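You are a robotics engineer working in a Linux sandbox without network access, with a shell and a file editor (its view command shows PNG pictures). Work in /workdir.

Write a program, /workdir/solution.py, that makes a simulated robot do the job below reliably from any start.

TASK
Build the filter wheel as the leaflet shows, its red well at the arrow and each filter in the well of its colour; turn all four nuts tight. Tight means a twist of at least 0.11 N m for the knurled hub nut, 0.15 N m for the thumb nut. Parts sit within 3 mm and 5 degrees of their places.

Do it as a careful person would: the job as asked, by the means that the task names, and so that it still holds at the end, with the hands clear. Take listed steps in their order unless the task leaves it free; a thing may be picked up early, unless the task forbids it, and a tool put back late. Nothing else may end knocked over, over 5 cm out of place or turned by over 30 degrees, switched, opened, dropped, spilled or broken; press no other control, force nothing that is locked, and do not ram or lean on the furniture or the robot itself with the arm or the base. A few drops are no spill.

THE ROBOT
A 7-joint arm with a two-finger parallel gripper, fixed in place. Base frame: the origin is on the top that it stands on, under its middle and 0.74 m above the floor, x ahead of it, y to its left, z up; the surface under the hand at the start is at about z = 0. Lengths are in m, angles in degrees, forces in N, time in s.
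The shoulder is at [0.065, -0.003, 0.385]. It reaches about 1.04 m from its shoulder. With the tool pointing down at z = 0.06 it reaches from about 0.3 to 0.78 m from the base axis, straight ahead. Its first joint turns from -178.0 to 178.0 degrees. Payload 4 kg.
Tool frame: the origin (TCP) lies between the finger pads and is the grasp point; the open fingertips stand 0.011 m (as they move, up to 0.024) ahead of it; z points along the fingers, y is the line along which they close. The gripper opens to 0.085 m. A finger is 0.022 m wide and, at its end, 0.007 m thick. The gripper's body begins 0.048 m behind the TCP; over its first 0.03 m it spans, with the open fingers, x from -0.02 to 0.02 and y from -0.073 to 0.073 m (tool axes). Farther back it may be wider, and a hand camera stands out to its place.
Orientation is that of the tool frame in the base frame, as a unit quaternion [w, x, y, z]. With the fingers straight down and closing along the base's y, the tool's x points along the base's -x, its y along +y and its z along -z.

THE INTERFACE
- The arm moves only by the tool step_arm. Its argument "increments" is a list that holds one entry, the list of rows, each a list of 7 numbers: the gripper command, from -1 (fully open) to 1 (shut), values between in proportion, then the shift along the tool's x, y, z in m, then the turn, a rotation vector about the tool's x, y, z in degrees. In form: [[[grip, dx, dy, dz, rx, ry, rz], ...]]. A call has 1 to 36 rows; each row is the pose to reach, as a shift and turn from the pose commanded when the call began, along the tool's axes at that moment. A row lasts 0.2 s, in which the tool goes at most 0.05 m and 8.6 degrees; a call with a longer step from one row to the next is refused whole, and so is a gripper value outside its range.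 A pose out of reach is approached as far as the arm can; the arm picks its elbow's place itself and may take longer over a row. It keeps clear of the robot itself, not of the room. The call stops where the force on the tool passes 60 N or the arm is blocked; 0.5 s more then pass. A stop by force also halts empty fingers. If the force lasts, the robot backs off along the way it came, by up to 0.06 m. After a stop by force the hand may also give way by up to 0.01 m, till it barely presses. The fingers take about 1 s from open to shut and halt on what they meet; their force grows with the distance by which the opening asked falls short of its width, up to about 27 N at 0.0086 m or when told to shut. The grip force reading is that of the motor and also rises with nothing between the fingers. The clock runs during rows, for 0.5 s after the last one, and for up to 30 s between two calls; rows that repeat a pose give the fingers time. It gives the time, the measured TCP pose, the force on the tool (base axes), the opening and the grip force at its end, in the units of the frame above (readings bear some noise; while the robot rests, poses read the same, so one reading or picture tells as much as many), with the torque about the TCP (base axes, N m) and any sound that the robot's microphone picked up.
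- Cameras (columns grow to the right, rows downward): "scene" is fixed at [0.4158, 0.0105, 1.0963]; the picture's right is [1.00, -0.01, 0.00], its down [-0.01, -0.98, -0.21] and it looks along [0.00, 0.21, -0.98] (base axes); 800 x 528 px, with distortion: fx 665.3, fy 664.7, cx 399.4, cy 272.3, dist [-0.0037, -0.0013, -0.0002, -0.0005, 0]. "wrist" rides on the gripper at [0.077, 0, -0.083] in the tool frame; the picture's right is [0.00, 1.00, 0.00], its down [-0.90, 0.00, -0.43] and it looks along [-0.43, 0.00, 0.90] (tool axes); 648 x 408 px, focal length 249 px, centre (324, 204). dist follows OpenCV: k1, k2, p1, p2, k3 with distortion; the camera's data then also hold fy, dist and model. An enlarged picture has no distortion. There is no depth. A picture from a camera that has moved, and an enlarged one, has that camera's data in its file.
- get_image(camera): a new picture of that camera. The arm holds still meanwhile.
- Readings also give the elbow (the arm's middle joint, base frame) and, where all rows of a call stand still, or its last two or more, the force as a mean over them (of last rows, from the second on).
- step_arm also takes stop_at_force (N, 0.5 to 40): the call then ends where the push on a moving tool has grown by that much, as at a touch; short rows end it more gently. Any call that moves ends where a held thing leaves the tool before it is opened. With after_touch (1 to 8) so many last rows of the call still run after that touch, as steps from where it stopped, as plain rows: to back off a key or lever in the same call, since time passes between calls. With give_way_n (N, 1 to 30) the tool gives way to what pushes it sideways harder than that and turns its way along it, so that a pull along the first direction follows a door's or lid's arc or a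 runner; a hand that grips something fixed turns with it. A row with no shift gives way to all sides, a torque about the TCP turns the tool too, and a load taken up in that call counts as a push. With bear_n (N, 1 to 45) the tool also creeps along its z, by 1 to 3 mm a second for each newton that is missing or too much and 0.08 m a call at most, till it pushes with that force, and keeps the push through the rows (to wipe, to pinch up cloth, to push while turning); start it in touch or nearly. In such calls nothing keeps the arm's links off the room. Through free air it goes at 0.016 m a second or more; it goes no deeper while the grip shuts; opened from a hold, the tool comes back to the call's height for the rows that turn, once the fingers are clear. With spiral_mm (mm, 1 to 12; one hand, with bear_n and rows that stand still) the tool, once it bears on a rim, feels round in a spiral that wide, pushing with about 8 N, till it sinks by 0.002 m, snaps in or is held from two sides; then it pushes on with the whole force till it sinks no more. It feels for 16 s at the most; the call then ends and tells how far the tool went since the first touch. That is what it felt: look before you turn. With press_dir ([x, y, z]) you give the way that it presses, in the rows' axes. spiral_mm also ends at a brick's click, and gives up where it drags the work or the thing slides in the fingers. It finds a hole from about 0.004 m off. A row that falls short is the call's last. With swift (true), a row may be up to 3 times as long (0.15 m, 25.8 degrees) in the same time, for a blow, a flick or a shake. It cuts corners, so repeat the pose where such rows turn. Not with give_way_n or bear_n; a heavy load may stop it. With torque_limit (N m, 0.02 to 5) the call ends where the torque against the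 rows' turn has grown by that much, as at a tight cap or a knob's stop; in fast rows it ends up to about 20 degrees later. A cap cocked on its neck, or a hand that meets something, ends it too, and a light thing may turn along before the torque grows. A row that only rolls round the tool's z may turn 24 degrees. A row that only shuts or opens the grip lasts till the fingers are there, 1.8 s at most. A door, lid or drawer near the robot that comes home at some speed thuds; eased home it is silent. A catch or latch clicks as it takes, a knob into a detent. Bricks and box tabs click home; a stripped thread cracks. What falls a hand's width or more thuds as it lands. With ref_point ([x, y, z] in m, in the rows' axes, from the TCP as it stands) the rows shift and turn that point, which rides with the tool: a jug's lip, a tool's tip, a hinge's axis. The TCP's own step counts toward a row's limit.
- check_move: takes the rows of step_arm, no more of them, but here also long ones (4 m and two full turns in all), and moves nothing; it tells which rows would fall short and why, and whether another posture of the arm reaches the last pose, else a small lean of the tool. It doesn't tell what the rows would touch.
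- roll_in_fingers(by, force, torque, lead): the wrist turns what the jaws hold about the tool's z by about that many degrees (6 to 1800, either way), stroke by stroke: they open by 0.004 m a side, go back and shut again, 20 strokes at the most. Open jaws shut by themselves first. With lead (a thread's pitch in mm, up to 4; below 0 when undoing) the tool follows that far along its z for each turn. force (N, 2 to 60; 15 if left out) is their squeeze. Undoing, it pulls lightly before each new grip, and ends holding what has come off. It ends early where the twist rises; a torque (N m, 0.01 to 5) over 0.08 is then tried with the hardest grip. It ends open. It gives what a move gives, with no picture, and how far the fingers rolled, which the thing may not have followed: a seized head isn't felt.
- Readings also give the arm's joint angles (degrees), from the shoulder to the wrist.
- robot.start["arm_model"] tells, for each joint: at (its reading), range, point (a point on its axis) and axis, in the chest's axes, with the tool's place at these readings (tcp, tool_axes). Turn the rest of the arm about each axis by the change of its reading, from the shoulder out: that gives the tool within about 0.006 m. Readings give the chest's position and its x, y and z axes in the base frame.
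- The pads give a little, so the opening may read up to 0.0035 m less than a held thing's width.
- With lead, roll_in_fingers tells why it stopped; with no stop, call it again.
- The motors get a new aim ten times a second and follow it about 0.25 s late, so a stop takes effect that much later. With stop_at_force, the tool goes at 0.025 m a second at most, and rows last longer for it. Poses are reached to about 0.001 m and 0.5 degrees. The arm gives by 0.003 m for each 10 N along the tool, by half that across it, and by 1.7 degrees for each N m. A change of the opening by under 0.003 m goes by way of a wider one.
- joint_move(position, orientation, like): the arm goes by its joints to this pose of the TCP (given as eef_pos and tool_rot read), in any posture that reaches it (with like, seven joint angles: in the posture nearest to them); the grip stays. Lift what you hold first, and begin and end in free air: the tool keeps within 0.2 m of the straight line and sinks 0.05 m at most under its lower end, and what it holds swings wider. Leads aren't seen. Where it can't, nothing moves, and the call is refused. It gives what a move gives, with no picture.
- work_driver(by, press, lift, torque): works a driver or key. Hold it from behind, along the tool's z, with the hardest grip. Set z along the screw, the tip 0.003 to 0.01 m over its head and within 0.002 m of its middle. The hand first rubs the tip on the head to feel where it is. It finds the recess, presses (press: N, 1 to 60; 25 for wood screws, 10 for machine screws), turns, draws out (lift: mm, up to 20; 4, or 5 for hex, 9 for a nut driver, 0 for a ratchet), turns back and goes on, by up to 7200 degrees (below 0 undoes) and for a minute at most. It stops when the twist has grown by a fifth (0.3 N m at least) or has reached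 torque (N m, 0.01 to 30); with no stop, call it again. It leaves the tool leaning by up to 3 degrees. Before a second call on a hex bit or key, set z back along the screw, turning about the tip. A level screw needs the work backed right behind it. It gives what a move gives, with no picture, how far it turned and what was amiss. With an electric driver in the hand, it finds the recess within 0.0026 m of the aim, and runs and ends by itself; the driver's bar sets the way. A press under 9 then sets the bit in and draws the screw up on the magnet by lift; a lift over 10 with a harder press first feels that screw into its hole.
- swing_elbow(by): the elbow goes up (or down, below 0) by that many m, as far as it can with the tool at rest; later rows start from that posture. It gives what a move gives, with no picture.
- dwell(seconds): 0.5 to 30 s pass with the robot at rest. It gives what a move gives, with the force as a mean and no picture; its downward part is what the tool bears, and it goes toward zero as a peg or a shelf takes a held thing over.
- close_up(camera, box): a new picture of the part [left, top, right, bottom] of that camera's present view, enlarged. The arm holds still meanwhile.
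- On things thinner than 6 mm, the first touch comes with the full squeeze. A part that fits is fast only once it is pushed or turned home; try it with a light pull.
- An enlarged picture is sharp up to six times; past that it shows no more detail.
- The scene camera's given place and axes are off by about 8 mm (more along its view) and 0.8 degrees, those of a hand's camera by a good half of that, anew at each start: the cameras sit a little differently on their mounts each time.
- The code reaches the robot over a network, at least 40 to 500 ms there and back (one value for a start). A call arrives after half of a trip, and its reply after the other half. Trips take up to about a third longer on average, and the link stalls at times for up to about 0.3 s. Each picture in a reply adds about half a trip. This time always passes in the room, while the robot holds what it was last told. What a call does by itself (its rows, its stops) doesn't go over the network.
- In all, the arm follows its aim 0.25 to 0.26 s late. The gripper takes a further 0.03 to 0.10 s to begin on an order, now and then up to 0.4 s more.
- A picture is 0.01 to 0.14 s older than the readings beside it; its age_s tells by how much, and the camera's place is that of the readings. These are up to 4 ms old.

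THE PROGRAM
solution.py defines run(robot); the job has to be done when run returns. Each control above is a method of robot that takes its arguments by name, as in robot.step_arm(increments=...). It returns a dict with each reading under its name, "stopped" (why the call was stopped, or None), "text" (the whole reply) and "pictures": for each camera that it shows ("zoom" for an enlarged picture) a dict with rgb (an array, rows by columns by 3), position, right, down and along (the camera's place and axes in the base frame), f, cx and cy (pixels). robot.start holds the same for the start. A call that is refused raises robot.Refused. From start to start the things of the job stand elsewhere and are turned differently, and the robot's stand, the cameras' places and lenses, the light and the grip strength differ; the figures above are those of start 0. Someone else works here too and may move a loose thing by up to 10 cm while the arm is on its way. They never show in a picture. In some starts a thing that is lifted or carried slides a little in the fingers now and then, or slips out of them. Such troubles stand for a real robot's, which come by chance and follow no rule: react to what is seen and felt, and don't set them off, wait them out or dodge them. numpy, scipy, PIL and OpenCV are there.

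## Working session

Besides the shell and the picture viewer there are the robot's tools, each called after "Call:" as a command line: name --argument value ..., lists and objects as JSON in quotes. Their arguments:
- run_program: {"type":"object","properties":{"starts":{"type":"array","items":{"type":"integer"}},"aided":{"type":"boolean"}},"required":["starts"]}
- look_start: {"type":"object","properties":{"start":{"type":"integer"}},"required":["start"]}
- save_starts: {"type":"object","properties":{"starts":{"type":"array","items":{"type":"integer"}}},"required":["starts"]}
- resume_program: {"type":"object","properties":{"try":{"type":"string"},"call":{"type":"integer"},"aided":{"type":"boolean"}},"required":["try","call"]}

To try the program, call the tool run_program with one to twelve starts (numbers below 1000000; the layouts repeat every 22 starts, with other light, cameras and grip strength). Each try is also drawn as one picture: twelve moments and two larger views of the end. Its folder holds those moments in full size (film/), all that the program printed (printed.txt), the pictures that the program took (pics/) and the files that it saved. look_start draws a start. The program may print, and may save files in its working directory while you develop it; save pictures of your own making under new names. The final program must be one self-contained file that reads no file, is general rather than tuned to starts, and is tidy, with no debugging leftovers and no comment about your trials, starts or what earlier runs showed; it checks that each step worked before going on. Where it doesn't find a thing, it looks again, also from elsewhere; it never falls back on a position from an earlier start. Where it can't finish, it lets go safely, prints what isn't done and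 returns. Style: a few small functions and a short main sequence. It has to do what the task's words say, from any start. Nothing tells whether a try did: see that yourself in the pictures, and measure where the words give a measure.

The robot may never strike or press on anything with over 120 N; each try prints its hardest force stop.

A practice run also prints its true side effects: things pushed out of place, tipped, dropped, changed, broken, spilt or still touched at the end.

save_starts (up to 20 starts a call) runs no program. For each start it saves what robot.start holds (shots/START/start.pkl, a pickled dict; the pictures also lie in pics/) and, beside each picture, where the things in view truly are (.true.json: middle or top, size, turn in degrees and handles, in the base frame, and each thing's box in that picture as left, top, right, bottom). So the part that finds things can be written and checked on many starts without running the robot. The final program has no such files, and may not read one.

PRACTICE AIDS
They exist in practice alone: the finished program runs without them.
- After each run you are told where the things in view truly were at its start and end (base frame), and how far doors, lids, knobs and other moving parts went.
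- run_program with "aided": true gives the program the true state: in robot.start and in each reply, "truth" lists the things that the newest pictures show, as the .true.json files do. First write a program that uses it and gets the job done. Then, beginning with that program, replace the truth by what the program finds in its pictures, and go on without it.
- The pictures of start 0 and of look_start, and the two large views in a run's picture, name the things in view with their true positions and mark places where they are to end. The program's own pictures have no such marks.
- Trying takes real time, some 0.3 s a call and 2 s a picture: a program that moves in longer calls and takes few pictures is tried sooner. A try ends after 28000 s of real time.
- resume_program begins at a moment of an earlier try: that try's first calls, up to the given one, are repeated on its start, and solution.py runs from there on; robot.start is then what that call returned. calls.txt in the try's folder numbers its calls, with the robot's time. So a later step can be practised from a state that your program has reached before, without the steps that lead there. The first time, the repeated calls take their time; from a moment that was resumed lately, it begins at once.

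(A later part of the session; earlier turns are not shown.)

Call:
run_program --starts '[235,236,237,238]' --aided true

```text
start 235: the program ran to its end; ended at 1333 s after 488 calls; force stops 0; side effects: none; picture: runs/023_start235/film.png
truly, at the start (base frame, m): wheel base middle [0.421, 0.007, 0.035], turned -41.0 degrees; bronze bush middle [0.535, -0.134, 0.006], turned 35.0 degrees; filter wheel middle [0.255, 0.149, 0.009], turned -29.0 degrees; filter cell middle [0.33, -0.226, 0.008], turned 168.0 degrees; filter cell middle [0.596, 0.032, 0.008], turned 10.0 degrees; filter cell middle [0.368, -0.145, 0.008], turned 6.0 degrees; filter cell middle [0.637, -0.409, 0.008], turned -42.0 degrees; filter cell middle [0.64, -0.263, 0.008], turned -21.0 degrees; filter cell middle [0.46, -0.302, 0.008], turned -21.0 degrees; clamp disc middle [0.146, 0.246, 0.007], turned -66.0 degrees; spacer sleeve middle [0.36, 0.347, 0.019], turned -120.0 degrees; spacer sleeve middle [0.318, 0.339, 0.019], turned -52.0 degrees; wheel cover middle [0.663, -0.097, 0.009], turned -43.0 degrees; knurled hub nut middle [0.289, -0.054, 0.006], turned 160.0 degrees; thumb nut middle [0.465, -0.15, 0.007], turned -60.0 degrees; thumb nut middle [0.75, -0.271, 0.007], turned -78.0 degrees
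truly, at the end (base frame, m): wheel base middle [0.421, 0.007, 0.035], turned -41.0 degrees; filter wheel middle [0.42, 0.006, 0.037], turned -41.0 degrees; filter cell middle [0.392, -0.027, 0.039], turned -103.0 degrees; filter cell middle [0.596, 0.032, 0.008], turned 10.0 degrees; filter cell middle [0.463, -0.002, 0.039], turned 24.0 degrees; filter cell middle [0.637, -0.409, 0.008], turned -42.0 degrees; filter cell middle [0.406, 0.047, 0.039], turned -65.0 degrees; filter cell middle [0.46, -0.302, 0.008], turned -21.0 degrees; clamp disc middle [0.42, 0.006, 0.053], turned -164.0 degrees; spacer sleeve middle [0.327, 0.013, 0.035], turned -172.0 degrees; spacer sleeve middle [0.47, 0.065, 0.035], turned -63.0 degrees; wheel cover middle [0.663, -0.097, 0.009], turned -43.0 degrees; knurled hub nut middle [0.42, 0.006, 0.066], turned 146.0 degrees; thumb nut middle [0.465, -0.15, 0.007], turned -60.0 degrees; thumb nut middle [0.75, -0.271, 0.007], turned -78.0 degrees; thumb nut middle [0.505, -0.187, 0.007], turned 149.0 degrees
wheel: TEST DROP 147.5 [0.42  0.005 0.149] 0.0383
wheel: TEST DROP 278.2 [ 0.498 -0.045  0.135] 0.0371
green cell: it is no longer where it was seen 445.9 [ 0.368 -0.146  0.049] 0.0378
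disc: TEST DROP 610.3 [0.4   0.018 0.135] 0.0363
disc: the arm finds no way to get there 674.8 [0.402 0.001 0.151] 0.0847
disc: TEST DROP 777.5 [ 0.406 -0.077  0.134] 0.0367
Stopped at the spacer: it is nowhere to be found. Not done: spacer, cover, thumb nut

start 236: the program ran to its end; ended at 1244 s after 504 calls; force stops 0; side effects: none; picture: runs/023_start236/film.png
truly, at the start (base frame, m): wheel base middle [0.465, 0.296, 0.035], turned 1.0 degrees; bronze bush middle [0.479, 0.089, 0.006], turned -35.0 degrees; filter wheel middle [0.22, 0.347, 0.009], turned 121.0 degrees; filter cell middle [0.798, 0.345, 0.008], turned 94.0 degrees; filter cell middle [0.504, 0.453, 0.008], turned -46.0 degrees; filter cell middle [0.447, 0.147, 0.008], turned -54.0 degrees; filter cell middle [0.784, 0.242, 0.008], turned -15.0 degrees; filter cell middle [0.676, 0.199, 0.008], turned 171.0 degrees; filter cell middle [0.597, 0.156, 0.008], turned 34.0 degrees; clamp disc middle [0.026, 0.326, 0.007], turned 134.0 degrees; spacer sleeve middle [0.102, 0.379, 0.019], turned 33.0 degrees; spacer sleeve middle [0.112, 0.48, 0.019], turned -30.0 degrees; spacer sleeve middle [0.346, 0.447, 0.019], turned 151.0 degrees; wheel cover middle [0.675, 0.411, 0.009], turned 0.0 degrees; knurled hub nut middle [0.391, 0.147, 0.006], turned 91.0 degrees; thumb nut middle [0.656, 0.254, 0.007], turned 90.0 degrees
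truly, at the end (base frame, m): wheel base middle [0.465, 0.296, 0.035], turned 1.0 degrees; filter wheel middle [0.297, 0.308, 0.009], turned -81.0 degrees; filter cell middle [0.253, 0.302, 0.011], turned 62.0 degrees; filter cell middle [0.504, 0.453, 0.008], turned -46.0 degrees; filter cell middle [0.325, 0.273, 0.014], turned -131.0 degrees; filter cell middle [0.784, 0.242, 0.008], turned -15.0 degrees; filter cell middle [0.313, 0.349, 0.011], turned 41.0 degrees; filter cell middle [0.597, 0.156, 0.008], turned 34.0 degrees; clamp disc middle [0.465, 0.295, 0.035], turned 41.0 degrees; spacer sleeve middle [0.102, 0.379, 0.019], turned 33.0 degrees; spacer sleeve middle [0.112, 0.48, 0.019], turned -30.0 degrees; spacer sleeve middle [0.346, 0.447, 0.019], turned 151.0 degrees; wheel cover middle [0.675, 0.411, 0.009], turned 0.0 degrees; knurled hub nut middle [0.391, 0.147, 0.006], turned 91.0 degrees; thumb nut middle [0.656, 0.254, 0.007], turned 90.0 degrees; thumb nut middle [0.678, 0.083, 0.007], turned -12.0 degrees
bush: it is no longer where it was seen 105.2 [0.48  0.087 0.045] 0.0326
wheel: TEST DROP 181.7 [0.482 0.235 0.136] 0.0372
wheel: TEST DROP 310.3 [0.468 0.296 0.152] 0.0375
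disc: TEST DROP 625.5 [0.429 0.217 0.133] 0.036
disc: the fingers missed it 710.2 [0.464 0.298 0.073] 0.012
disc: a move ended short (stopped in row 18: the held thing left the tool; the commanded pose is now the measured one) 750.8 [0.3   0.308 0.045] 0.0002
disc: TEST DROP 824.9 [0.46  0.294 0.153] 0.0359
disc: the fingers missed it 920.4 [0.467 0.296 0.072] 0.0098
disc: it was not found 940.0 [0.449 0.285 0.207] 0.0853
disc: the fingers missed it 1072.7 [0.466 0.298 0.071] 0.0123
disc: the fingers missed it 1112.0 [0.465 0.295 0.075] 0.0118
disc: it was not found 1131.0 [0.449 0.285 0.207] 0.0848
Stopped at the disc: it is nowhere to be found. Not done: disc, hub nut, spacer, spacer, spacer, cover, thumb nut

start 237: the program ran to its end; ended at 1428 s after 567 calls; force stops 0; side effects: none; picture: runs/023_start237/film.png
truly, at the start (base frame, m): wheel base middle [0.388, 0.211, 0.035], turned -101.0 degrees; bronze bush middle [0.318, 0.379, 0.006], turned -2.0 degrees; filter wheel middle [0.165, 0.323, 0.009], turned -2.0 degrees; filter cell middle [0.772, 0.412, 0.008], turned 107.0 degrees; filter cell middle [0.825, 0.194, 0.008], turned -75.0 degrees; filter cell middle [0.753, 0.226, 0.008], turned 153.0 degrees; filter cell middle [0.617, 0.174, 0.008], turned 139.0 degrees; filter cell middle [0.606, 0.02, 0.008], turned 10.0 degrees; filter cell middle [0.467, 0.366, 0.008], turned -165.0 degrees; clamp disc middle [-0.023, 0.306, 0.007], turned -47.0 degrees; spacer sleeve middle [0.245, 0.415, 0.019], turned -64.0 degrees; spacer sleeve middle [0.425, 0.433, 0.019], turned 37.0 degrees; spacer sleeve middle [0.044, 0.473, 0.019], turned -48.0 degrees; wheel cover middle [0.611, 0.364, 0.009], turned -4.0 degrees; knurled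 hub nut middle [0.069, 0.358, 0.006], turned 173.0 degrees; thumb nut middle [0.725, 0.157, 0.007], turned -180.0 degrees
truly, at the end (base frame, m): wheel base middle [0.388, 0.21, 0.035], turned -101.0 degrees; filter wheel middle [0.386, 0.21, 0.037], turned -101.0 degrees; filter cell middle [0.342, 0.219, 0.039], turned 66.0 degrees; filter cell middle [0.825, 0.194, 0.008], turned -75.0 degrees; filter cell middle [0.4, 0.169, 0.039], turned -114.0 degrees; filter cell middle [0.617, 0.174, 0.008], turned 139.0 degrees; filter cell middle [0.415, 0.243, 0.039], turned 56.0 degrees; filter cell middle [0.467, 0.366, 0.008], turned -165.0 degrees; clamp disc middle [0.386, 0.211, 0.053], turned 105.0 degrees; spacer sleeve middle [0.347, 0.295, 0.035], turned -14.0 degrees; spacer sleeve middle [0.463, 0.194, 0.035], turned -15.0 degrees; spacer sleeve middle [0.11, 0.457, 0.019], turned -88.0 degrees; wheel cover middle [0.611, 0.364, 0.009], turned -4.0 degrees; knurled hub nut middle [0.386, 0.21, 0.066], turned 99.0 degrees; thumb nut middle [0.725, 0.157, 0.007], turned -180.0 degrees; thumb nut middle [0.491, 0.054, 0.007], turned 109.0 degrees
wheel: TEST DROP 119.9 [0.262 0.182 0.135] 0.0368
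wheel: the arm finds no way to get there 185.7 [0.269 0.215 0.128] 0.0854
wheel: the arm finds no way to get there 210.2 [0.269 0.216 0.127] 0.0854
wheel: TEST DROP 295.4 [0.365 0.066 0.135] 0.0384
wheel: it is no longer where it was seen 376.0 [ 0.476 -0.052  0.051] 0.0358
disc: TEST DROP 611.0 [0.352 0.275 0.135] 0.0366
disc: TEST DROP 738.6 [0.389 0.295 0.135] 0.0361
disc: a move ended short (stopped in row 5: the held thing left the tool; the commanded pose is now the measured one) 774.8 [0.397 0.323 0.158] 0.0
disc: a move ended short (stopped in row 1: the held thing left the tool; the commanded pose is now the measured one) 851.9 [0.349 0.383 0.087] 0.0
disc: a move ended short (stopped in row 1: the held thing left the tool; the commanded pose is now the measured one) 894.1 [0.352 0.379 0.09 ] 0.0
spacer: a move ended short (stopped in row 8: the held thing left the tool; the commanded pose is now the measured one) 1337.9 [0.246 0.389 0.124] 0.0
Stopped at the spacer: it is nowhere to be found. Not done: spacer, cover, thumb nut

start 238: the program ran to its end; ended at 600 s after 290 calls; force stops 0; side effects: none; picture: runs/023_start238/film.png
truly, at the start (base frame, m): wheel base middle [0.435, -0.009, 0.035], turned -42.0 degrees; bronze bush middle [0.285, -0.111, 0.006], turned 53.0 degrees; filter wheel middle [0.231, 0.142, 0.009], turned -43.0 degrees; filter cell middle [0.313, -0.206, 0.008], turned 17.0 degrees; filter cell middle [0.77, -0.35, 0.008], turned -47.0 degrees; filter cell middle [0.686, -0.346, 0.008], turned -104.0 degrees; filter cell middle [0.397, -0.224, 0.008], turned 145.0 degrees; filter cell middle [0.373, -0.17, 0.008], turned -134.0 degrees; filter cell middle [0.584, -0.362, 0.008], turned 168.0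 degrees; spacer sleeve middle [0.263, 0.042, 0.019], turned 180.0 degrees; spacer sleeve middle [0.55, 0.113, 0.019], turned 8.0 degrees; spacer sleeve middle [0.155, 0.353, 0.019], turned 69.0 degrees; wheel cover middle [0.697, -0.157, 0.009], turned -130.0 degrees; knurled hub nut middle [0.398, 0.323, 0.006], turned -71.0 degrees; thumb nut middle [0.467, -0.18, 0.007], turned 54.0 degrees; thumb nut middle [0.586, -0.045, 0.007], turned 157.0 degrees
truly, at the end (base frame, m): wheel base middle [0.435, -0.009, 0.035], turned -42.0 degrees; filter wheel middle [0.434, -0.011, 0.037], turned -42.0 degrees; filter cell middle [0.404, -0.044, 0.039], turned 106.0 degrees; filter cell middle [0.77, -0.35, 0.008], turned -47.0 degrees; filter cell middle [0.477, -0.02, 0.039], turned -92.0 degrees; filter cell middle [0.397, -0.224, 0.008], turned 145.0 degrees; filter cell middle [0.42, 0.032, 0.039], turned -176.0 degrees; filter cell middle [0.584, -0.362, 0.008], turned 168.0 degrees; spacer sleeve middle [0.262, 0.035, 0.019], turned 178.0 degrees; spacer sleeve middle [0.55, 0.113, 0.019], turned 8.0 degrees; spacer sleeve middle [0.155, 0.353, 0.019], turned 69.0 degrees; wheel cover middle [0.697, -0.157, 0.009], turned -130.0 degrees; knurled hub nut middle [0.398, 0.323, 0.006], turned -71.0 degrees; thumb nut middle [0.467, -0.18, 0.007], turned 54.0 degrees; thumb nut middle [0.586, -0.045, 0.007], turned 157.0 degrees; thumb nut middle [0.534, -0.249, 0.007], turned -13.0 degrees
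wheel: it is no longer where it was seen 106.7 [0.233 0.145 0.053] 0.0356
wheel: TEST DROP 162.9 [ 0.467 -0.032  0.136] 0.0374
wheel: TEST DROP 292.3 [0.327 0.031 0.136] 0.0375
green cell: it slid in the fingers 463.7 [ 0.479 -0.018  0.12 ] 0.0278
Stopped at the disc: it is nowhere to be found. Not done: disc, hub nut, spacer, spacer, spacer, cover, thumb nut
```

```bash
cd /workdir; for s in 235 236 237 238; do echo == $s; grep "DROP \|located wheel\|located disc\|aloft\|>>>\|NOT THERE\|picked.*\(width 0.02[3-6]\|width 0.00\|width 0.01[0-3]\)\|POSTURE\|set down\|DONE wheel\|DONE disc\|CANNOT" runs/023_start$s/log.txt | grep -v "TEST DROP" | cut -c1-235; done
```

```text
== 235
[48/23] located wheel black [-2.643  7.88  -0.145] [255.091 149.012 -28.355] 0.8379 lean 0.0 floor 0.0 TRUE filter wheel [0.255, 0.149, 0.009] tilt 0 yaw -29.0
[53/24] picked [ 0.247 37.373  0.036  0.    -8.   ] err [ 0.956  0.278 -0.37 ] width 0.0256 to -8.0 0.0 off [ 2.249 -0.    35.99 ] room 70.3055
[57/24] set down [ 0.333 36.883  0.037  0.    -8.   ] True [0.324 0.199 0.   ] lift 0.001
[63/26] located wheel black [-0.344  0.405  0.116] [324.708 198.303 -28.471] 0.8139 lean 0.0 floor 0.0 TRUE filter wheel [0.325, 0.199, 0.009] tilt 0 yaw -29.0
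[68/27] picked [ 0.331 36.838  0.035  0.     0.   ] err [-0.108 -0.203 -0.273] width 0.0261 to 0.0 0.0 off [ 0.208 -0.    34.755] room 50.6817
[73/29] DROP wheel [  0.417  -0.618 149.318] [([-1.0, 0.0, 37.0], 0)]
[80/32] NOT THERE Thing(kind='wheel', pose=array([  0.421,   0.005, -40.129]), colour='black', score=1.2, lean=np.float64(0.0), floor=0)
[83/33] SEARCH search_aloft 
[90/35]   aloft [(array([0.42 , 0.006, 0.032]), 20, 0.76)]
[96/37] located wheel None [ 0.3 -0.3  0. ] [419.918   5.952 131.   ] 0.7576 lean 0 floor 0.0305 TRUE filter wheel [0.42, 0.006, 0.037] tilt 0 yaw -36.0
[100/37] picked [0.36  0.947 0.066 0.    0.   ] err [-0.418 -0.452  0.627] width 0.0255 to 0.0 0.0 off [ 0.515 -0.    35.652] room 6.0989
[105/37] set down [ 0.329 36.883  0.037  0.     0.   ] True [0.325 0.198 0.003] lift 0.001
[111/39] located wheel black [ -0.105   0.291 166.742] [324.741 198.048  -0.157] 0.9182 lean 0.0 floor 0.0 TRUE filter wheel [0.325, 0.198, 0.009] tilt 0 yaw 0.0
[116/40] picked [ 0.331 36.8    0.035  0.     0.   ] err [-0.241 -0.548 -0.273] width 0.0254 to 0.0 0.0 off [ 0.468 -0.    34.757] room 50.4867
[121/42] DROP wheel [ 93.465  10.643 135.   ] [([94.0, 12.0, 25.0], 0)]
[128/45] NOT THERE Thing(kind='wheel', pose=array([  0.499,  -0.045, -47.66 ]), colour='black', score=1.2, lean=np.float64(0.0), floor=0)
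[131/46] SEARCH search_aloft 
[137/48]   aloft [(array([ 0.5  , -0.045,  0.02 ]), 0, 0.76)]
[143/50] located wheel None [0.  0.3 0. ] [499.86  -45.787   0.   ] 0.7575 lean 0 floor 0.017 TRUE filter wheel [0.5, -0.046, 0.025] tilt 0 yaw -51.0
[148/50] picked [  0.442  -5.943   0.052 -40.      0.   ] err [ 0.54  -0.713 -0.073] width 0.026 to 0.0 0.0 off [-0.894 -0.    34.955] room 12.0
[153/50] set down [ 0.331 36.883  0.036  0.     0.   ] True [0.323 0.198 0.001] lift 0.001
[159/52] located wheel black [-0.006  0.867 50.246] [323.48  197.307  32.639] 0.9044 lean 0.0 floor 0.0 TRUE filter wheel [0.324, 0.198, 0.009] tilt 0 yaw 32.0
[164/53] picked [ 0.329 36.828  0.035  0.     0.   ] err [ 0.42  -0.307  0.427] width 0.0261 to 0.0 0.0 off [-0.138 -0.    35.454] room 50.9743
[177/57] DONE wheel 426.7 real 1009 cpu 395
[184/60] >>> green cell: it is no longer where it was seen 445.9 [ 0.368 -0.146  0.049] 0.0378
[191/63] NOT THERE Thing(kind='cell', pose=array([ 0.368, -0.146,  0.   ]), colour='green', score=0.8209428191184998, lean=0, floor=0.0)
[262/87] located disc white [-2.581  9.393  0.   ] [146.502 246.49    0.   ] 0.6598 lean 0.0 floor 0.0 TRUE clamp disc [0.146, 0.246, 0.007] tilt 0 yaw -66.0
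[267/88] picked [ 0.261 70.662  0.029  0.     0.   ] err [-0.202 -0.39   0.595] width 0.0244 to 0.0 0.0 off [ 0.385  0.    29.656] room 9.06
[272/90] DROP disc [-22.809  -4.762 135.   ] [([-42.0, -6.0, 50.0], 12)]
[279/93] NOT THERE Thing(kind='disc', pose=array([  0.4  ,   0.017, -82.101]), colour='white', score=1.2, lean=np.float64(0.0), floor=0)
[282/94] SEARCH search_aloft 
[288/96]   aloft [(array([0.383, 0.028, 0.042]), 0, 0.52), (array([0.42 , 0.006, 0.041]), 20, 0.51)]
[294/98] located disc None [ -0.7   0.  177. ] [ 383.88   27.56 -177.  ] 0.5181 lean 14 floor 0.0445 TRUE clamp disc [0.384, 0.028, 0.05] tilt 12 yaw -122.0
[294/98] >>> disc: the arm finds no way to get there 674.8 [0.402 0.001 0.151] 0.0847
[303/102] located disc None [  0.3  -1.  -38.5] [ 383.58   28.56 -138.5 ] 0.5181 lean 14 floor 0.043 TRUE clamp disc [0.384, 0.028, 0.05] tilt 12 yaw -122.0
[308/102] picked [ 0.321  4.503  0.071 36.997 14.   ] err [-0.664 -0.184  0.521] width 0.0254 to 0.0 0.0 off [ 0.501  0.    29.714] room 5.1163
[313/102] set down [ 0.329 28.878  0.031  0.     0.   ] True [0.349 0.159 0.001] lift 0.001
[317/102]   POSTURE [-19.5, 14.4, 1.2, 111.4, -0.6, 54.1, 0.9] None
[321/104] located disc white [  0.788   0.096 208.823] [348.308 159.06    0.   ] 0.6131 lean 0.0 floor 0.0 TRUE clamp disc [0.348, 0.159, 0.007] tilt 0 yaw -136.0
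[326/105] picked [ 0.329 28.886  0.029  0.     0.   ] err [-0.208 -0.46  -0.605] width 0.025 to 0.0 0.0 off [ 0.425 -0.    28.453] room 25.527
[331/107] DROP disc [ 42.994 -71.448 135.   ] [([45.0, -90.0, 23.0], 0)]
[343/112] located disc white [ 11.871  15.572 -12.257] [394.901 -92.413 -24.5  ] 0.4849 lean 7 floor 0.0175 TRUE clamp disc [0.396, -0.092, 0.023] tilt 0 yaw 172.0
[348/112] picked [  0.35  -15.493   0.046  -9.007  -7.   ] err [-0.537  0.277 -0.348] width 0.025 to 0.0 0.0 off [ 0.578  0.    28.64 ] room 5.1818
[353/112] set down [  0.329 -27.122   0.03    0.      0.   ] True [ 0.354 -0.15   0.001] lift 0.001
[359/114] located disc white [ -0.382   0.664 -27.295] [ 354.64  -150.615    0.   ] 0.6253 lean 0.0 floor 0.0 TRUE clamp disc [0.355, -0.15, 0.007] tilt 0 yaw 169.0
[364/115] picked [  0.331 -27.075   0.029   0.      0.   ] err [ 0.06   0.115 -0.205] width 0.0246 to 0.0 0.0 off [ 0.039  0.    28.855] room 29.8475
[377/119] DONE disc 862.6 real 1725 cpu 670
[390/123] picked [  0.237 -13.264   0.028  29.779  -8.   ] err [-0.269  0.121 -0.87 ] width 0.0256 to -8.0 0.0 off [ 2.201  0.    27.414] room 12.6185
[394/123] set down [  0.332 -27.145   0.028   0.     -8.   ] True [ 0.354 -0.151  0.   ] lift 0.001
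[405/126] picked [  0.33  -27.183   0.027   0.      0.   ] err [ 0.035 -0.239 -0.573] width 0.0256 to 0.0 0.0 off [-0.201 -0.    26.454] room 27.8702
[470/144] NOT THERE Thing(kind='spacer', pose=array([ 0.542, -0.059,  0.   ]), colour='white', score=0.4752901538164236, lean=0.0, floor=0.0)
[473/145] NOT THERE Thing(kind='spacer', pose=array([ 0.512, -0.081,  0.   ]), colour='white', score=0.36049376784651593, lean=0.0, floor=0.0)
[476/146] SEARCH search_aloft 
[485/149]   aloft []
[485/149] >>> Stopped at the spacer: it is nowhere to be found. Not done: spacer, cover, thumb nut
== 236
[26/15] CANNOT LOOK Thing(kind='bush', pose=array([0.482, 0.091, 0.   ]), colour='orange', score=0.8771638870239258, lean=0.0, floor=0.0) the robot refused: it found no way there; nothing moved
[28/15]   POSTURE [-22.1, 14.5, -2.0, 111.4, 0.4, 54.1, 0.1] None
[38/19] >>> bush: it is no longer where it was seen 105.2 [0.48  0.087 0.045] 0.0326
[45/22] NOT THERE Thing(kind='bush', pose=array([0.48 , 0.089, 0.   ]), colour='orange', score=0.8214186429977417, lean=0, floor=0.0)
[72/31] located wheel black [ 0.497 -3.183  0.427] [219.52  347.131 121.073] 0.8794 lean 0.0 floor 0.0 TRUE filter wheel [0.22, 0.347, 0.009] tilt 0 yaw 121.0
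[77/32] picked [ 0.382 65.319  0.035  0.     0.   ] err [ 0.28  -0.631 -0.383] width 0.0259 to 0.0 0.0 off [ 0.514 -0.    34.644] room 57.6283
[82/34] DROP wheel [ 15.946 -62.414 135.   ] [([10.0, -72.0, 28.0], 8)]
[89/37] NOT THERE Thing(kind='wheel', pose=array([ 0.482,  0.235, -0.383]), colour='black', score=1.2, lean=np.float64(0.0), floor=0)
[92/38] SEARCH search_aloft 
[98/40]   aloft [(array([0.476, 0.222, 0.021]), 0, 0.76)]
[105/42] located wheel None [0.  0.6 0. ] [475.99  221.728   0.   ] 0.7576 lean 0 floor 0.02 TRUE filter wheel [0.476, 0.223, 0.028] tilt 8 yaw -1.0
[109/42] picked [ 0.471 28.058  0.055  0.     0.   ] err [0.51  0.172 0.917] width 0.0257 to 0.0 0.0 off [-0.477 -0.    35.946] room 15.0
[114/42] set down [0.48  8.102 0.037 0.    0.   ] True [0.535 0.068 0.004] lift 0.001
[120/44] located wheel black [-0.91  -0.533  1.549] [535.638  68.966 -21.653] 0.7667 lean 0.0 floor 0.0 TRUE filter wheel [0.536, 0.069, 0.009] tilt 0 yaw -22.0
[125/45] picked [0.481 8.25  0.035 0.    0.   ] err [-0.538 -0.366 -0.283] width 0.0256 to 0.0 0.0 off [ 0.546 -0.    34.746] room 47.1649
[130/47] DROP wheel [  1.155   0.933 150.893] [([0.0, -0.0, 37.0], 0)]
[137/50] NOT THERE Thing(kind='wheel', pose=array([0.468, 0.296, 1.048]), colour='black', score=1.2, lean=np.float64(0.0), floor=0)
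[140/51] SEARCH search_aloft 
[146/53]   aloft [(array([0.465, 0.295, 0.03 ]), 0, 0.73)]
[153/55] located wheel None [0. 0. 0.] [464.898 294.933   0.   ] 0.732 lean 0 floor 0.0295 TRUE filter wheel [0.465, 0.295, 0.037] tilt 0 yaw 1.0
[158/55] picked [ 0.501 36.07   0.065  0.     0.   ] err [-0.198 -0.033  0.017] width 0.026 to 0.0 0.0 off [ 0.207  0.    35.045] room 6.2188
[163/55] set down [ 0.39  56.102  0.036  0.     0.   ] True [0.277 0.324 0.002] lift 0.001
[169/57] located wheel black [ 0.396 -0.051 -0.602] [276.858 323.59   20.917] 0.8796 lean 0.0 floor 0.0 TRUE filter wheel [0.277, 0.324, 0.009] tilt 0 yaw 21.0
[174/58] picked [ 0.39  56.172  0.035  0.     0.   ] err [ 0.542  0.71  -0.483] width 0.0259 to 0.0 0.0 off [-0.892 -0.    34.545] room 45.0545
[187/62] DONE wheel 451.9 real 1079 cpu 437
[222/72] set down [ 0.625 28.092  0.031  0.    20.   ] True [0.617 0.298 0.   ] lift 0.001
[282/90] located disc white [ 2.022 -5.93   0.   ] [ 25.87  326.238   0.   ] 0.6302 lean 0.0 floor 0.0 TRUE clamp disc [0.026, 0.326, 0.007] tilt 0 yaw 134.0
[288/91] picked [ 0.328 95.972  0.029  0.     0.   ] err [-0.27   0.862  0.485] width 0.0239 to 0.0 0.0 off [-0.915  0.    29.544] room 33.8322
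[293/93] DROP disc [-39.293 -76.288 135.   ] [([-38.0, -96.0, 21.0], 28)]
[300/96] NOT THERE Thing(kind='disc', pose=array([  0.429,   0.216, -47.644]), colour='white', score=1.2, lean=np.float64(0.0), floor=0)
[303/97] SEARCH search_aloft 
[310/99]   aloft [(array([0.464, 0.294, 0.042]), 20, 0.56), (array([0.429, 0.198, 0.016]), 40, 0.52)]
[316/101] located disc None [  0.  -1. 186.] [ 464.49   295.209 -246.   ] 0.5574 lean 7 floor 0.0405 TRUE clamp disc [0.429, 0.198, 0.021] tilt 28 yaw 87.0
[320/101] picked [   0.501   36.41     0.069 -102.41     7.   ] err [0.054 0.446 3.542] width 0.012 to 0.0 0.0 off [ 0.062  0.    32.622] room -0.2453
[320/101] >>> disc: the fingers missed it 710.2 [0.464 0.298 0.073] 0.012
[331/105] located disc None [ -1.3   0.3 160. ] [ 465.79   294.909 -406.   ] 0.5574 lean 14 floor 0.041 TRUE clamp disc [0.429, 0.194, 0.019] tilt 24 yaw 90.0
[336/105] picked [ 0.502 35.432  0.069 98.568 14.   ] err [-0.929  0.756 -0.389] width 0.0251 to 0.0 0.0 off [-1.081  0.    28.393] room 0.0891
[340/105] >>> disc: a move ended short (stopped in row 18: the held thing left the tool; the commanded pose is now the measured one) 750.8 [0.3   0.308 0.045] 0.0002
[348/108] NOT THERE Thing(kind='disc', pose=array([  0.299,   0.307, 232.311]), colour=None, score=1.2, lean=np.float64(0.0), floor=0)
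[354/110] located disc None [ 0.   4.7 -4.5] [429.188 193.682 -84.   ] 0.5184 lean 28 floor 0.0135 TRUE clamp disc [0.429, 0.194, 0.019] tilt 24 yaw 90.0
[359/110] picked [ 0.413 26.409  0.04  69.591 28.   ] err [ 0.378 -0.349  0.15 ] width 0.0245 to 0.0 0.0 off [ 0.259 -0.    29.375] room 4.9962
[364/110] set down [ 0.42  16.086  0.03   0.     0.   ] True [0.464 0.116 0.   ] lift 0.001
[370/112] located disc white [  0.633  -0.442 196.211] [463.565 115.98    0.   ] 0.6235 lean 0.0 floor 0.0 TRUE clamp disc [0.464, 0.115, 0.007] tilt 0 yaw 14.0
[376/113] picked [ 0.42  16.034  0.029  0.     0.   ] err [-0.265  1.12   0.885] width 0.0238 to 0.0 0.0 off [-0.005  0.    29.945] room 33.8475
[381/115] DROP disc [ -1.177  -0.973 150.517] [([0.0, -0.0, 35.0], 0)]
[389/118] NOT THERE Thing(kind='disc', pose=array([ 0.46 ,  0.294, 20.512]), colour='white', score=1.2, lean=np.float64(0.0), floor=0)
[392/119] SEARCH search_aloft 
[400/121]   aloft [(array([0.465, 0.295, 0.041]), 0, 0.42)]
[407/123] located disc None [  0.   0. -10.] [464.633 294.683  10.   ] 0.4178 lean 7 floor 0.041 TRUE clamp disc [0.465, 0.295, 0.035] tilt 0 yaw 41.0
[413/123] picked [  0.503  35.936   0.07  -25.936  -7.   ] err [-0.361  0.771  1.642] width 0.0098 to 0.0 0.0 off [ 0.469  0.    30.658] room 0.0224
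[413/123] >>> disc: the fingers missed it 920.4 [0.467 0.296 0.072] 0.0098
[420/126] SEARCH search_aloft 
[426/128]   aloft []
[426/128] >>> disc: it was not found 940.0 [0.449 0.285 0.207] 0.0853
[434/132] NOT THERE Thing(kind='disc', pose=array([ 0.465,  0.295, 10.   ]), colour=None, score=np.float32(0.41778284), lean=7, floor=np.float64(0.041))
[437/133] SEARCH search_aloft 
[445/135]   aloft [(array([0.465, 0.295, 0.041]), 40, 0.4)]
[451/137] located disc None [  0.9   0.3 159. ] [ 464.033  295.083 -282.   ] 0.4047 lean 7 floor 0.042 TRUE clamp disc [0.465, 0.295, 0.035] tilt 0 yaw 41.0
[456/137] picked [ 0.502 36.338  0.071 41.662 -7.   ] err [1.033 0.606 0.142] width 0.0123 to 0.0 0.0 off [-0.712 -0.    29.306] room 0.3521
[456/137] >>> disc: the fingers missed it 1072.7 [0.466 0.298 0.071] 0.0123
[466/141] located disc None [-0.4  0.   0. ] [ 464.433  295.083 -282.   ] 0.4047 lean 0 floor 0.0425 TRUE clamp disc [0.465, 0.295, 0.035] tilt 0 yaw 41.0
[470/141] picked [ 0.501 36.115  0.075  0.     0.   ] err [ 0.067 -0.383 -0.015] width 0.0118 to 0.0 0.0 off [ 0.186 -0.    32.045] room 4.5
[470/141] >>> disc: the fingers missed it 1112.0 [0.465 0.295 0.075] 0.0118
[477/144] SEARCH search_aloft 
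[483/146]   aloft [(array([0.465, 0.295, 0.041]), 0, 0.42)]
[483/146] >>> disc: it was not found 1131.0 [0.449 0.285 0.207] 0.0848
[491/150] NOT THERE Thing(kind='disc', pose=array([0.465, 0.295, 0.   ]), colour=None, score=np.float32(0.42254707), lean=0, floor=np.float64(0.041))
[494/151] SEARCH search_aloft 
[501/153]   aloft []
[501/153] >>> Stopped at the disc: it is nowhere to be found. Not done: disc, hub nut, spacer, spacer, spacer, cover, thumb nut
== 237
[48/23] located wheel black [-2.09   4.537 -0.591] [164.448 322.477  -2.409] 0.7592 lean 0.0 floor 0.0 TRUE filter wheel [0.165, 0.323, 0.009] tilt 0 yaw -2.0
[53/24] picked [ 0.339 72.053  0.035  0.     0.   ] err [0.352 0.023 0.352] width 0.0252 to 0.0 0.0 off [-0.266 -0.    35.381] room 49.0
[58/26] DROP wheel [  52.116 -116.093  135.   ] [([51.0, -118.0, 21.0], 10)]
[66/29] NOT THERE Thing(kind='wheel', pose=array([   0.262,    0.183, -113.219]), colour='black', score=1.2, lean=np.float64(0.0), floor=0)
[69/30] SEARCH search_aloft 
[75/32]   aloft [(array([0.26 , 0.184, 0.013]), 0, 0.64)]
[82/34] located wheel None [  0.   0. 169.] [ 259.545  184.432 -169.   ] 0.644 lean 7 floor 0.0115 TRUE filter wheel [0.261, 0.184, 0.021] tilt 10 yaw -114.0
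[82/34] >>> wheel: the arm finds no way to get there 185.7 [0.269 0.215 0.128] 0.0854
[90/38] located wheel None [  0.    0.  -32.5] [ 259.545  184.432 -136.5  ] 0.644 lean 7 floor 0.0115 TRUE filter wheel [0.261, 0.184, 0.021] tilt 10 yaw -114.0
[90/38] >>> wheel: the arm finds no way to get there 210.2 [0.269 0.216 0.127] 0.0854
[98/42] located wheel None [0. 0. 0.] [ 259.545  184.432 -136.5  ] 0.644 lean 0 floor 0.0115 TRUE filter wheel [0.261, 0.184, 0.021] tilt 10 yaw -114.0
[102/42] picked [  0.272  42.746   0.047 -40.      0.   ] err [0.055 0.368 1.452] width 0.0259 to 0.0 0.0 off [ 0.018  0.    36.48 ] room 9.7361
[107/42] set down [ 0.33  64.891  0.037  0.     0.   ] True [0.201 0.299 0.   ] lift 0.001
[113/44] located wheel black [ -0.045  -0.124 -24.961] [200.969 299.177 -49.61 ] 0.8899 lean 0.0 floor 0.0 TRUE filter wheel [0.201, 0.299, 0.009] tilt 0 yaw -50.0
[118/45] picked [ 0.331 64.771  0.035  0.     0.   ] err [-0.769  0.523 -0.248] width 0.0262 to 0.0 0.0 off [-0.219  0.    34.782] room 54.3534
[123/47] DROP wheel [147.254   8.693 135.   ] [([149.0, 6.0, 18.0], 8)]
[130/50] NOT THERE Thing(kind='wheel', pose=array([   0.364,    0.065, -107.778]), colour='black', score=1.2, lean=np.float64(0.0), floor=0)
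[141/54] located wheel black [-1.3 -1.3  1.5] [ 362.922   62.8   -105.   ] 0.4848 lean 0 floor 0.0095 TRUE filter wheel [0.363, 0.064, 0.018] tilt 8 yaw -106.0
[145/54] picked [  0.309  11.712   0.045 -60.      0.   ] err [ 0.078 -0.4    0.552] width 0.0263 to 0.0 0.0 off [-0.252 -0.    35.582] room 11.9818
[150/54] set down [ 0.42  -7.109  0.037  0.     0.   ] True [ 0.476 -0.053  0.002] lift 0.001
[156/56] located wheel black [-0.349 -0.207 -0.038] [476.319 -52.3   -63.8  ] 0.8579 lean 0.0 floor 0.0 TRUE filter wheel [0.476, -0.052, 0.009] tilt 0 yaw -64.0
[159/57] >>> wheel: it is no longer where it was seen 376.0 [ 0.476 -0.052  0.051] 0.0358
[166/60] NOT THERE Thing(kind='wheel', pose=array([  0.476,  -0.052, -63.8  ]), colour='black', score=0.8578927737964717, lean=0.0, floor=0.0)
[170/62] located wheel black [-0.305 -0.309 -0.197] [409.029 -34.991 -63.803] 0.8622 lean 0.0 floor 0.0 TRUE filter wheel [0.409, -0.035, 0.009] tilt 0 yaw -64.0
[176/63] picked [  0.351  -5.725   0.035 -10.      0.   ] err [-0.029  0.791  0.652] width 0.025 to 0.0 0.0 off [ 0.205  0.    35.679] room 12.4254
[189/67] DONE wheel 421.7 real 828 cpu 286
[202/70] set down [ 0.538 24.885  0.03   0.    10.   ] True [ 0.55   0.228 -0.   ] lift 0.001
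[238/80] set down [ 0.565 24.877  0.031  0.    20.   ] True [0.577 0.24  0.   ] lift 0.001
[287/97] located disc white [-4.216  4.821  0.   ] [-23.425 305.193   0.   ] 0.6459 lean 0.0 floor 0.0 TRUE clamp disc [-0.023, 0.306, 0.007] tilt 0 yaw -47.0
[292/98] picked [  0.316 105.288   0.029   0.      0.   ] err [0.025 0.407 0.32 ] width 0.0246 to 0.0 0.0 off [-0.428 -0.    29.38 ] room 23.7276
[297/100] DROP disc [-57.32  -43.861 135.   ] [([-49.0, -37.0, 58.0], 33)]
[304/103] NOT THERE Thing(kind='disc', pose=array([  0.352,   0.274, -74.945]), colour='white', score=1.2, lean=np.float64(0.0), floor=0)
[307/104] NOT THERE Thing(kind='disc', pose=array([0.377, 0.027, 0.   ]), colour='white', score=0.36458149552345276, lean=0.0, floor=0.0)
[310/105] SEARCH search_aloft 
[316/107]   aloft [(array([0.36 , 0.265, 0.052]), 40, 0.65), (array([0.386, 0.212, 0.041]), 20, 0.56)]
[323/109] located disc None [-0.3  0.6 -1.5] [360.347 264.826 -47.   ] 0.6481 lean 35 floor 0.05 TRUE clamp disc [0.36, 0.266, 0.058] tilt 33 yaw -116.0
[328/109] picked [ 0.401 39.678  0.075 93.322 35.   ] err [ 0.615 -0.892  0.229] width 0.0243 to 0.0 0.0 off [ 0.76   0.    29.862] room 8.6948
[333/109] set down [ 0.479 52.905  0.031  0.     0.   ] True [ 0.349  0.383 -0.001] lift 0.001
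[339/111] located disc white [ -0.622  -0.642 232.976] [350.053 383.903   0.   ] 0.6167 lean 0.0 floor 0.0 TRUE clamp disc [0.35, 0.384, 0.007] tilt 0 yaw 163.0
[345/112] picked [ 0.481 52.928  0.029  0.     0.   ] err [-0.753 -0.503 -0.18 ] width 0.0238 to 0.0 0.0 off [ 0.874  0.    28.88 ] room 34.9775
[350/114] DROP disc [-84.723 -15.239 135.   ] [([-102.0, -14.0, 20.0], 25)]
[361/119] located disc white [ -3.    -18.1   -82.715] [392.538 314.162  69.   ] 0.5772 lean 28 floor 0.014 TRUE clamp disc [0.393, 0.314, 0.02] tilt 25 yaw 146.0
[366/119] picked [   0.466   43.898    0.041 -154.898   28.   ] err [-0.781  1.008  0.685] width 0.024 to 0.0 0.0 off [ 0.267 -0.    29.981] room 3.3512
[368/119] >>> disc: a move ended short (stopped in row 5: the held thing left the tool; the commanded pose is now the measured one) 774.8 [0.397 0.323 0.158] 0.0
[379/124] located disc white [ -0.    -11.6    73.551] [392.682 320.816   0.   ] 0.5982 lean 0 floor 0.0095 TRUE clamp disc [0.393, 0.319, 0.018] tilt 22 yaw 143.0
[384/124] picked [ 0.462 43.96   0.039 30.     0.   ] err [0.318 0.884 4.72 ] width 0.024 to 0.0 0.0 off [-0.978 -0.    33.779] room 0.2824
[389/124] set down [ 0.481 52.905  0.035  0.     0.   ] True [ 0.348  0.382 -0.002] lift 0.001
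[395/126] located disc white [ -0.49    0.089 -21.078] [348.638 382.05    0.   ] 0.6372 lean 0.0 floor 0.0 TRUE clamp disc [0.349, 0.382, 0.007] tilt 0 yaw 124.0
[400/127] picked [ 0.479 52.929  0.029  0.     0.   ] err [-0.338  0.45  -0.68 ] width 0.0236 to 0.0 0.0 off [-0.248  0.    28.379] room 32.8813
[403/128] >>> disc: a move ended short (stopped in row 1: the held thing left the tool; the commanded pose is now the measured one) 851.9 [0.349 0.383 0.087] 0.0
[416/134] located disc white [-3.34   3.436  0.   ] [351.842 378.991   0.   ] 0.5999 lean 0 floor 0.0 TRUE clamp disc [0.352, 0.379, 0.007] tilt 0 yaw 113.0
[421/135] picked [ 0.478 52.402  0.029  0.     0.   ] err [-0.242  0.009 -0.18 ] width 0.0252 to 0.0 0.0 off [ 0.178  0.    28.88 ] room 30.2547
[424/136] >>> disc: a move ended short (stopped in row 1: the held thing left the tool; the commanded pose is now the measured one) 894.1 [0.352 0.379 0.09 ] 0.0
[438/142] located disc white [ 2.882 -2.826  0.   ] [347.975 380.842   0.   ] 0.6263 lean 0 floor -0.0 TRUE clamp disc [0.348, 0.381, 0.007] tilt 0 yaw 120.0
[443/143] picked [ 0.477 52.905  0.029  0.     0.   ] err [ 0.325  0.158 -0.08 ] width 0.0235 to 0.0 0.0 off [-0.341 -0.    28.98 ] room 31.5532
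[456/147] DONE disc 954.9 real 1716 cpu 618
[467/151] picked [ 0.357 88.689  0.027  0.     0.   ] err [-0.779  0.414  0.252] width 0.0257 to 0.0 0.0 off [-0.427  0.    27.281] room 64.029
[542/172] >>> spacer: a move ended short (stopped in row 8: the held thing left the tool; the commanded pose is now the measured one) 1337.9 [0.246 0.389 0.124] 0.0
[549/175] NOT THERE Thing(kind='spacer', pose=array([  0.244,   0.39 , -23.459]), colour='white', score=1.2, lean=np.float64(0.0), floor=0)
[552/176] NOT THERE Thing(kind='spacer', pose=array([0.407, 0.06 , 0.   ]), colour='white', score=0.47099417075095984, lean=0.0, floor=0.0)
[555/177] SEARCH search_aloft 
[564/180]   aloft []
[564/180] >>> Stopped at the spacer: it is nowhere to be found. Not done: spacer, cover, thumb nut
== 238
[47/23] located wheel black [-2.738  7.736 -0.929] [230.504 141.445 -42.571] 0.936 lean 0.0 floor 0.0 TRUE filter wheel [0.231, 0.142, 0.009] tilt 0 yaw -43.0
[50/24] >>> wheel: it is no longer where it was seen 106.7 [0.233 0.145 0.053] 0.0356
[58/27] NOT THERE Thing(kind='wheel', pose=array([  0.231,   0.141, -42.571]), colour='black', score=0.9360358469238204, lean=0.0, floor=0.0)
[62/29] located wheel black [-0.154 -0.423 -0.192] [203.658 116.868 -42.808] 0.7762 lean 0.0 floor 0.0 TRUE filter wheel [0.204, 0.118, 0.009] tilt 0 yaw -43.0
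[68/30] picked [  0.189  39.129   0.037   0.    -16.   ] err [-1.335  0.692  0.341] width 0.0258 to -16.0 0.0 off [ 7.359  0.    36.868] room 22.7753
[72/30] set down [  0.333  38.375   0.038   0.    -16.   ] True [0.32  0.207 0.   ] lift 0.001
[78/32] located wheel black [-0.703  0.267 -0.26 ] [320.347 206.28  -43.048] 0.9326 lean 0.0 floor 0.0 TRUE filter wheel [0.32, 0.207, 0.009] tilt 0 yaw -43.0
[84/33] picked [ 0.332 38.391  0.035  0.     0.   ] err [1.153 0.62  1.343] width 0.0255 to 0.0 0.0 off [-1.288 -0.    36.371] room 79.0283
[89/35] DROP wheel [ 37.709   6.89  135.   ] [([77.0, 17.0, 25.0], 0)]
[96/38] NOT THERE Thing(kind='wheel', pose=array([  0.466,  -0.033, -40.219]), colour='black', score=1.2, lean=np.float64(0.0), floor=0)
[99/39] SEARCH search_aloft 
[106/41]   aloft [(array([ 0.503, -0.049,  0.018]), 0, 0.79)]
[113/43] located wheel None [0. 0. 0.] [503.385 -49.229   0.   ] 0.7888 lean 0 floor 0.016 TRUE filter wheel [0.503, -0.049, 0.025] tilt 0 yaw -48.0
[117/43] picked [ 0.446 -6.336  0.051  0.     0.   ] err [ 0.215  0.529 -0.557] width 0.0255 to 0.0 0.0 off [-0.231  0.    34.468] room 11.0
[122/43] set down [ 0.33  30.375  0.035  0.     0.   ] True [0.344 0.167 0.   ] lift 0.001
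[128/45] located wheel black [-0.071  0.335 48.006] [344.386 166.996 -11.088] 0.9135 lean 0.0 floor 0.0 TRUE filter wheel [0.344, 0.167, 0.009] tilt 0 yaw -11.0
[133/46] picked [ 0.33  30.422  0.035  0.     0.   ] err [ 1.314  0.104 -0.157] width 0.0251 to 0.0 0.0 off [-1.203 -0.    34.867] room 45.0
[138/48] DROP wheel [-107.355  -37.503  135.   ] [([-120.0, -31.0, 36.0], 10)]
[145/51] NOT THERE Thing(kind='wheel', pose=array([  0.326,   0.031, -22.352]), colour='black', score=1.2, lean=np.float64(0.0), floor=0)
[148/52] SEARCH search_aloft 
[155/54]   aloft [(array([0.325, 0.047, 0.03 ]), 20, 0.66)]
[161/56] located wheel None [ -0.7   0.7 -82.5] [325.356  45.978  68.   ] 0.6582 lean 7 floor 0.028 TRUE filter wheel [0.324, 0.046, 0.036] tilt 10 yaw -39.0
[165/56] picked [ 0.271 10.291  0.063 57.709 -7.   ] err [-0.216 -0.154  1.149] width 0.026 to 0.0 0.0 off [ 0.287  0.    35.793] room 21.3318
[170/56] set down [ 0.33  30.375  0.037  0.     0.   ] True [0.345 0.166 0.002] lift 0.001
[176/58] located wheel black [  0.849   0.334 104.876] [343.824 166.122 -74.607] 0.8994 lean 0.0 floor 0.0 TRUE filter wheel [0.344, 0.166, 0.009] tilt 0 yaw -75.0
[182/59] picked [ 0.329 30.34   0.035  0.     0.   ] err [-0.424 -0.522 -0.757] width 0.0253 to 0.0 0.0 off [ 0.63  -0.    34.271] room 45.0
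[196/63] DONE wheel 435.1 real 1027 cpu 395
[211/69] >>> green cell: it slid in the fingers 463.7 [ 0.479 -0.018  0.12 ] 0.0278
[217/71] set down [  0.51  -13.55    0.033   0.      0.   ] True [ 0.556 -0.12   0.002] lift 0.001
[287/94] SEARCH search_aloft 
[287/94] >>> Stopped at the disc: it is nowhere to be found. Not done: disc, hub nut, spacer, spacer, spacer, cover, thumb nut
```

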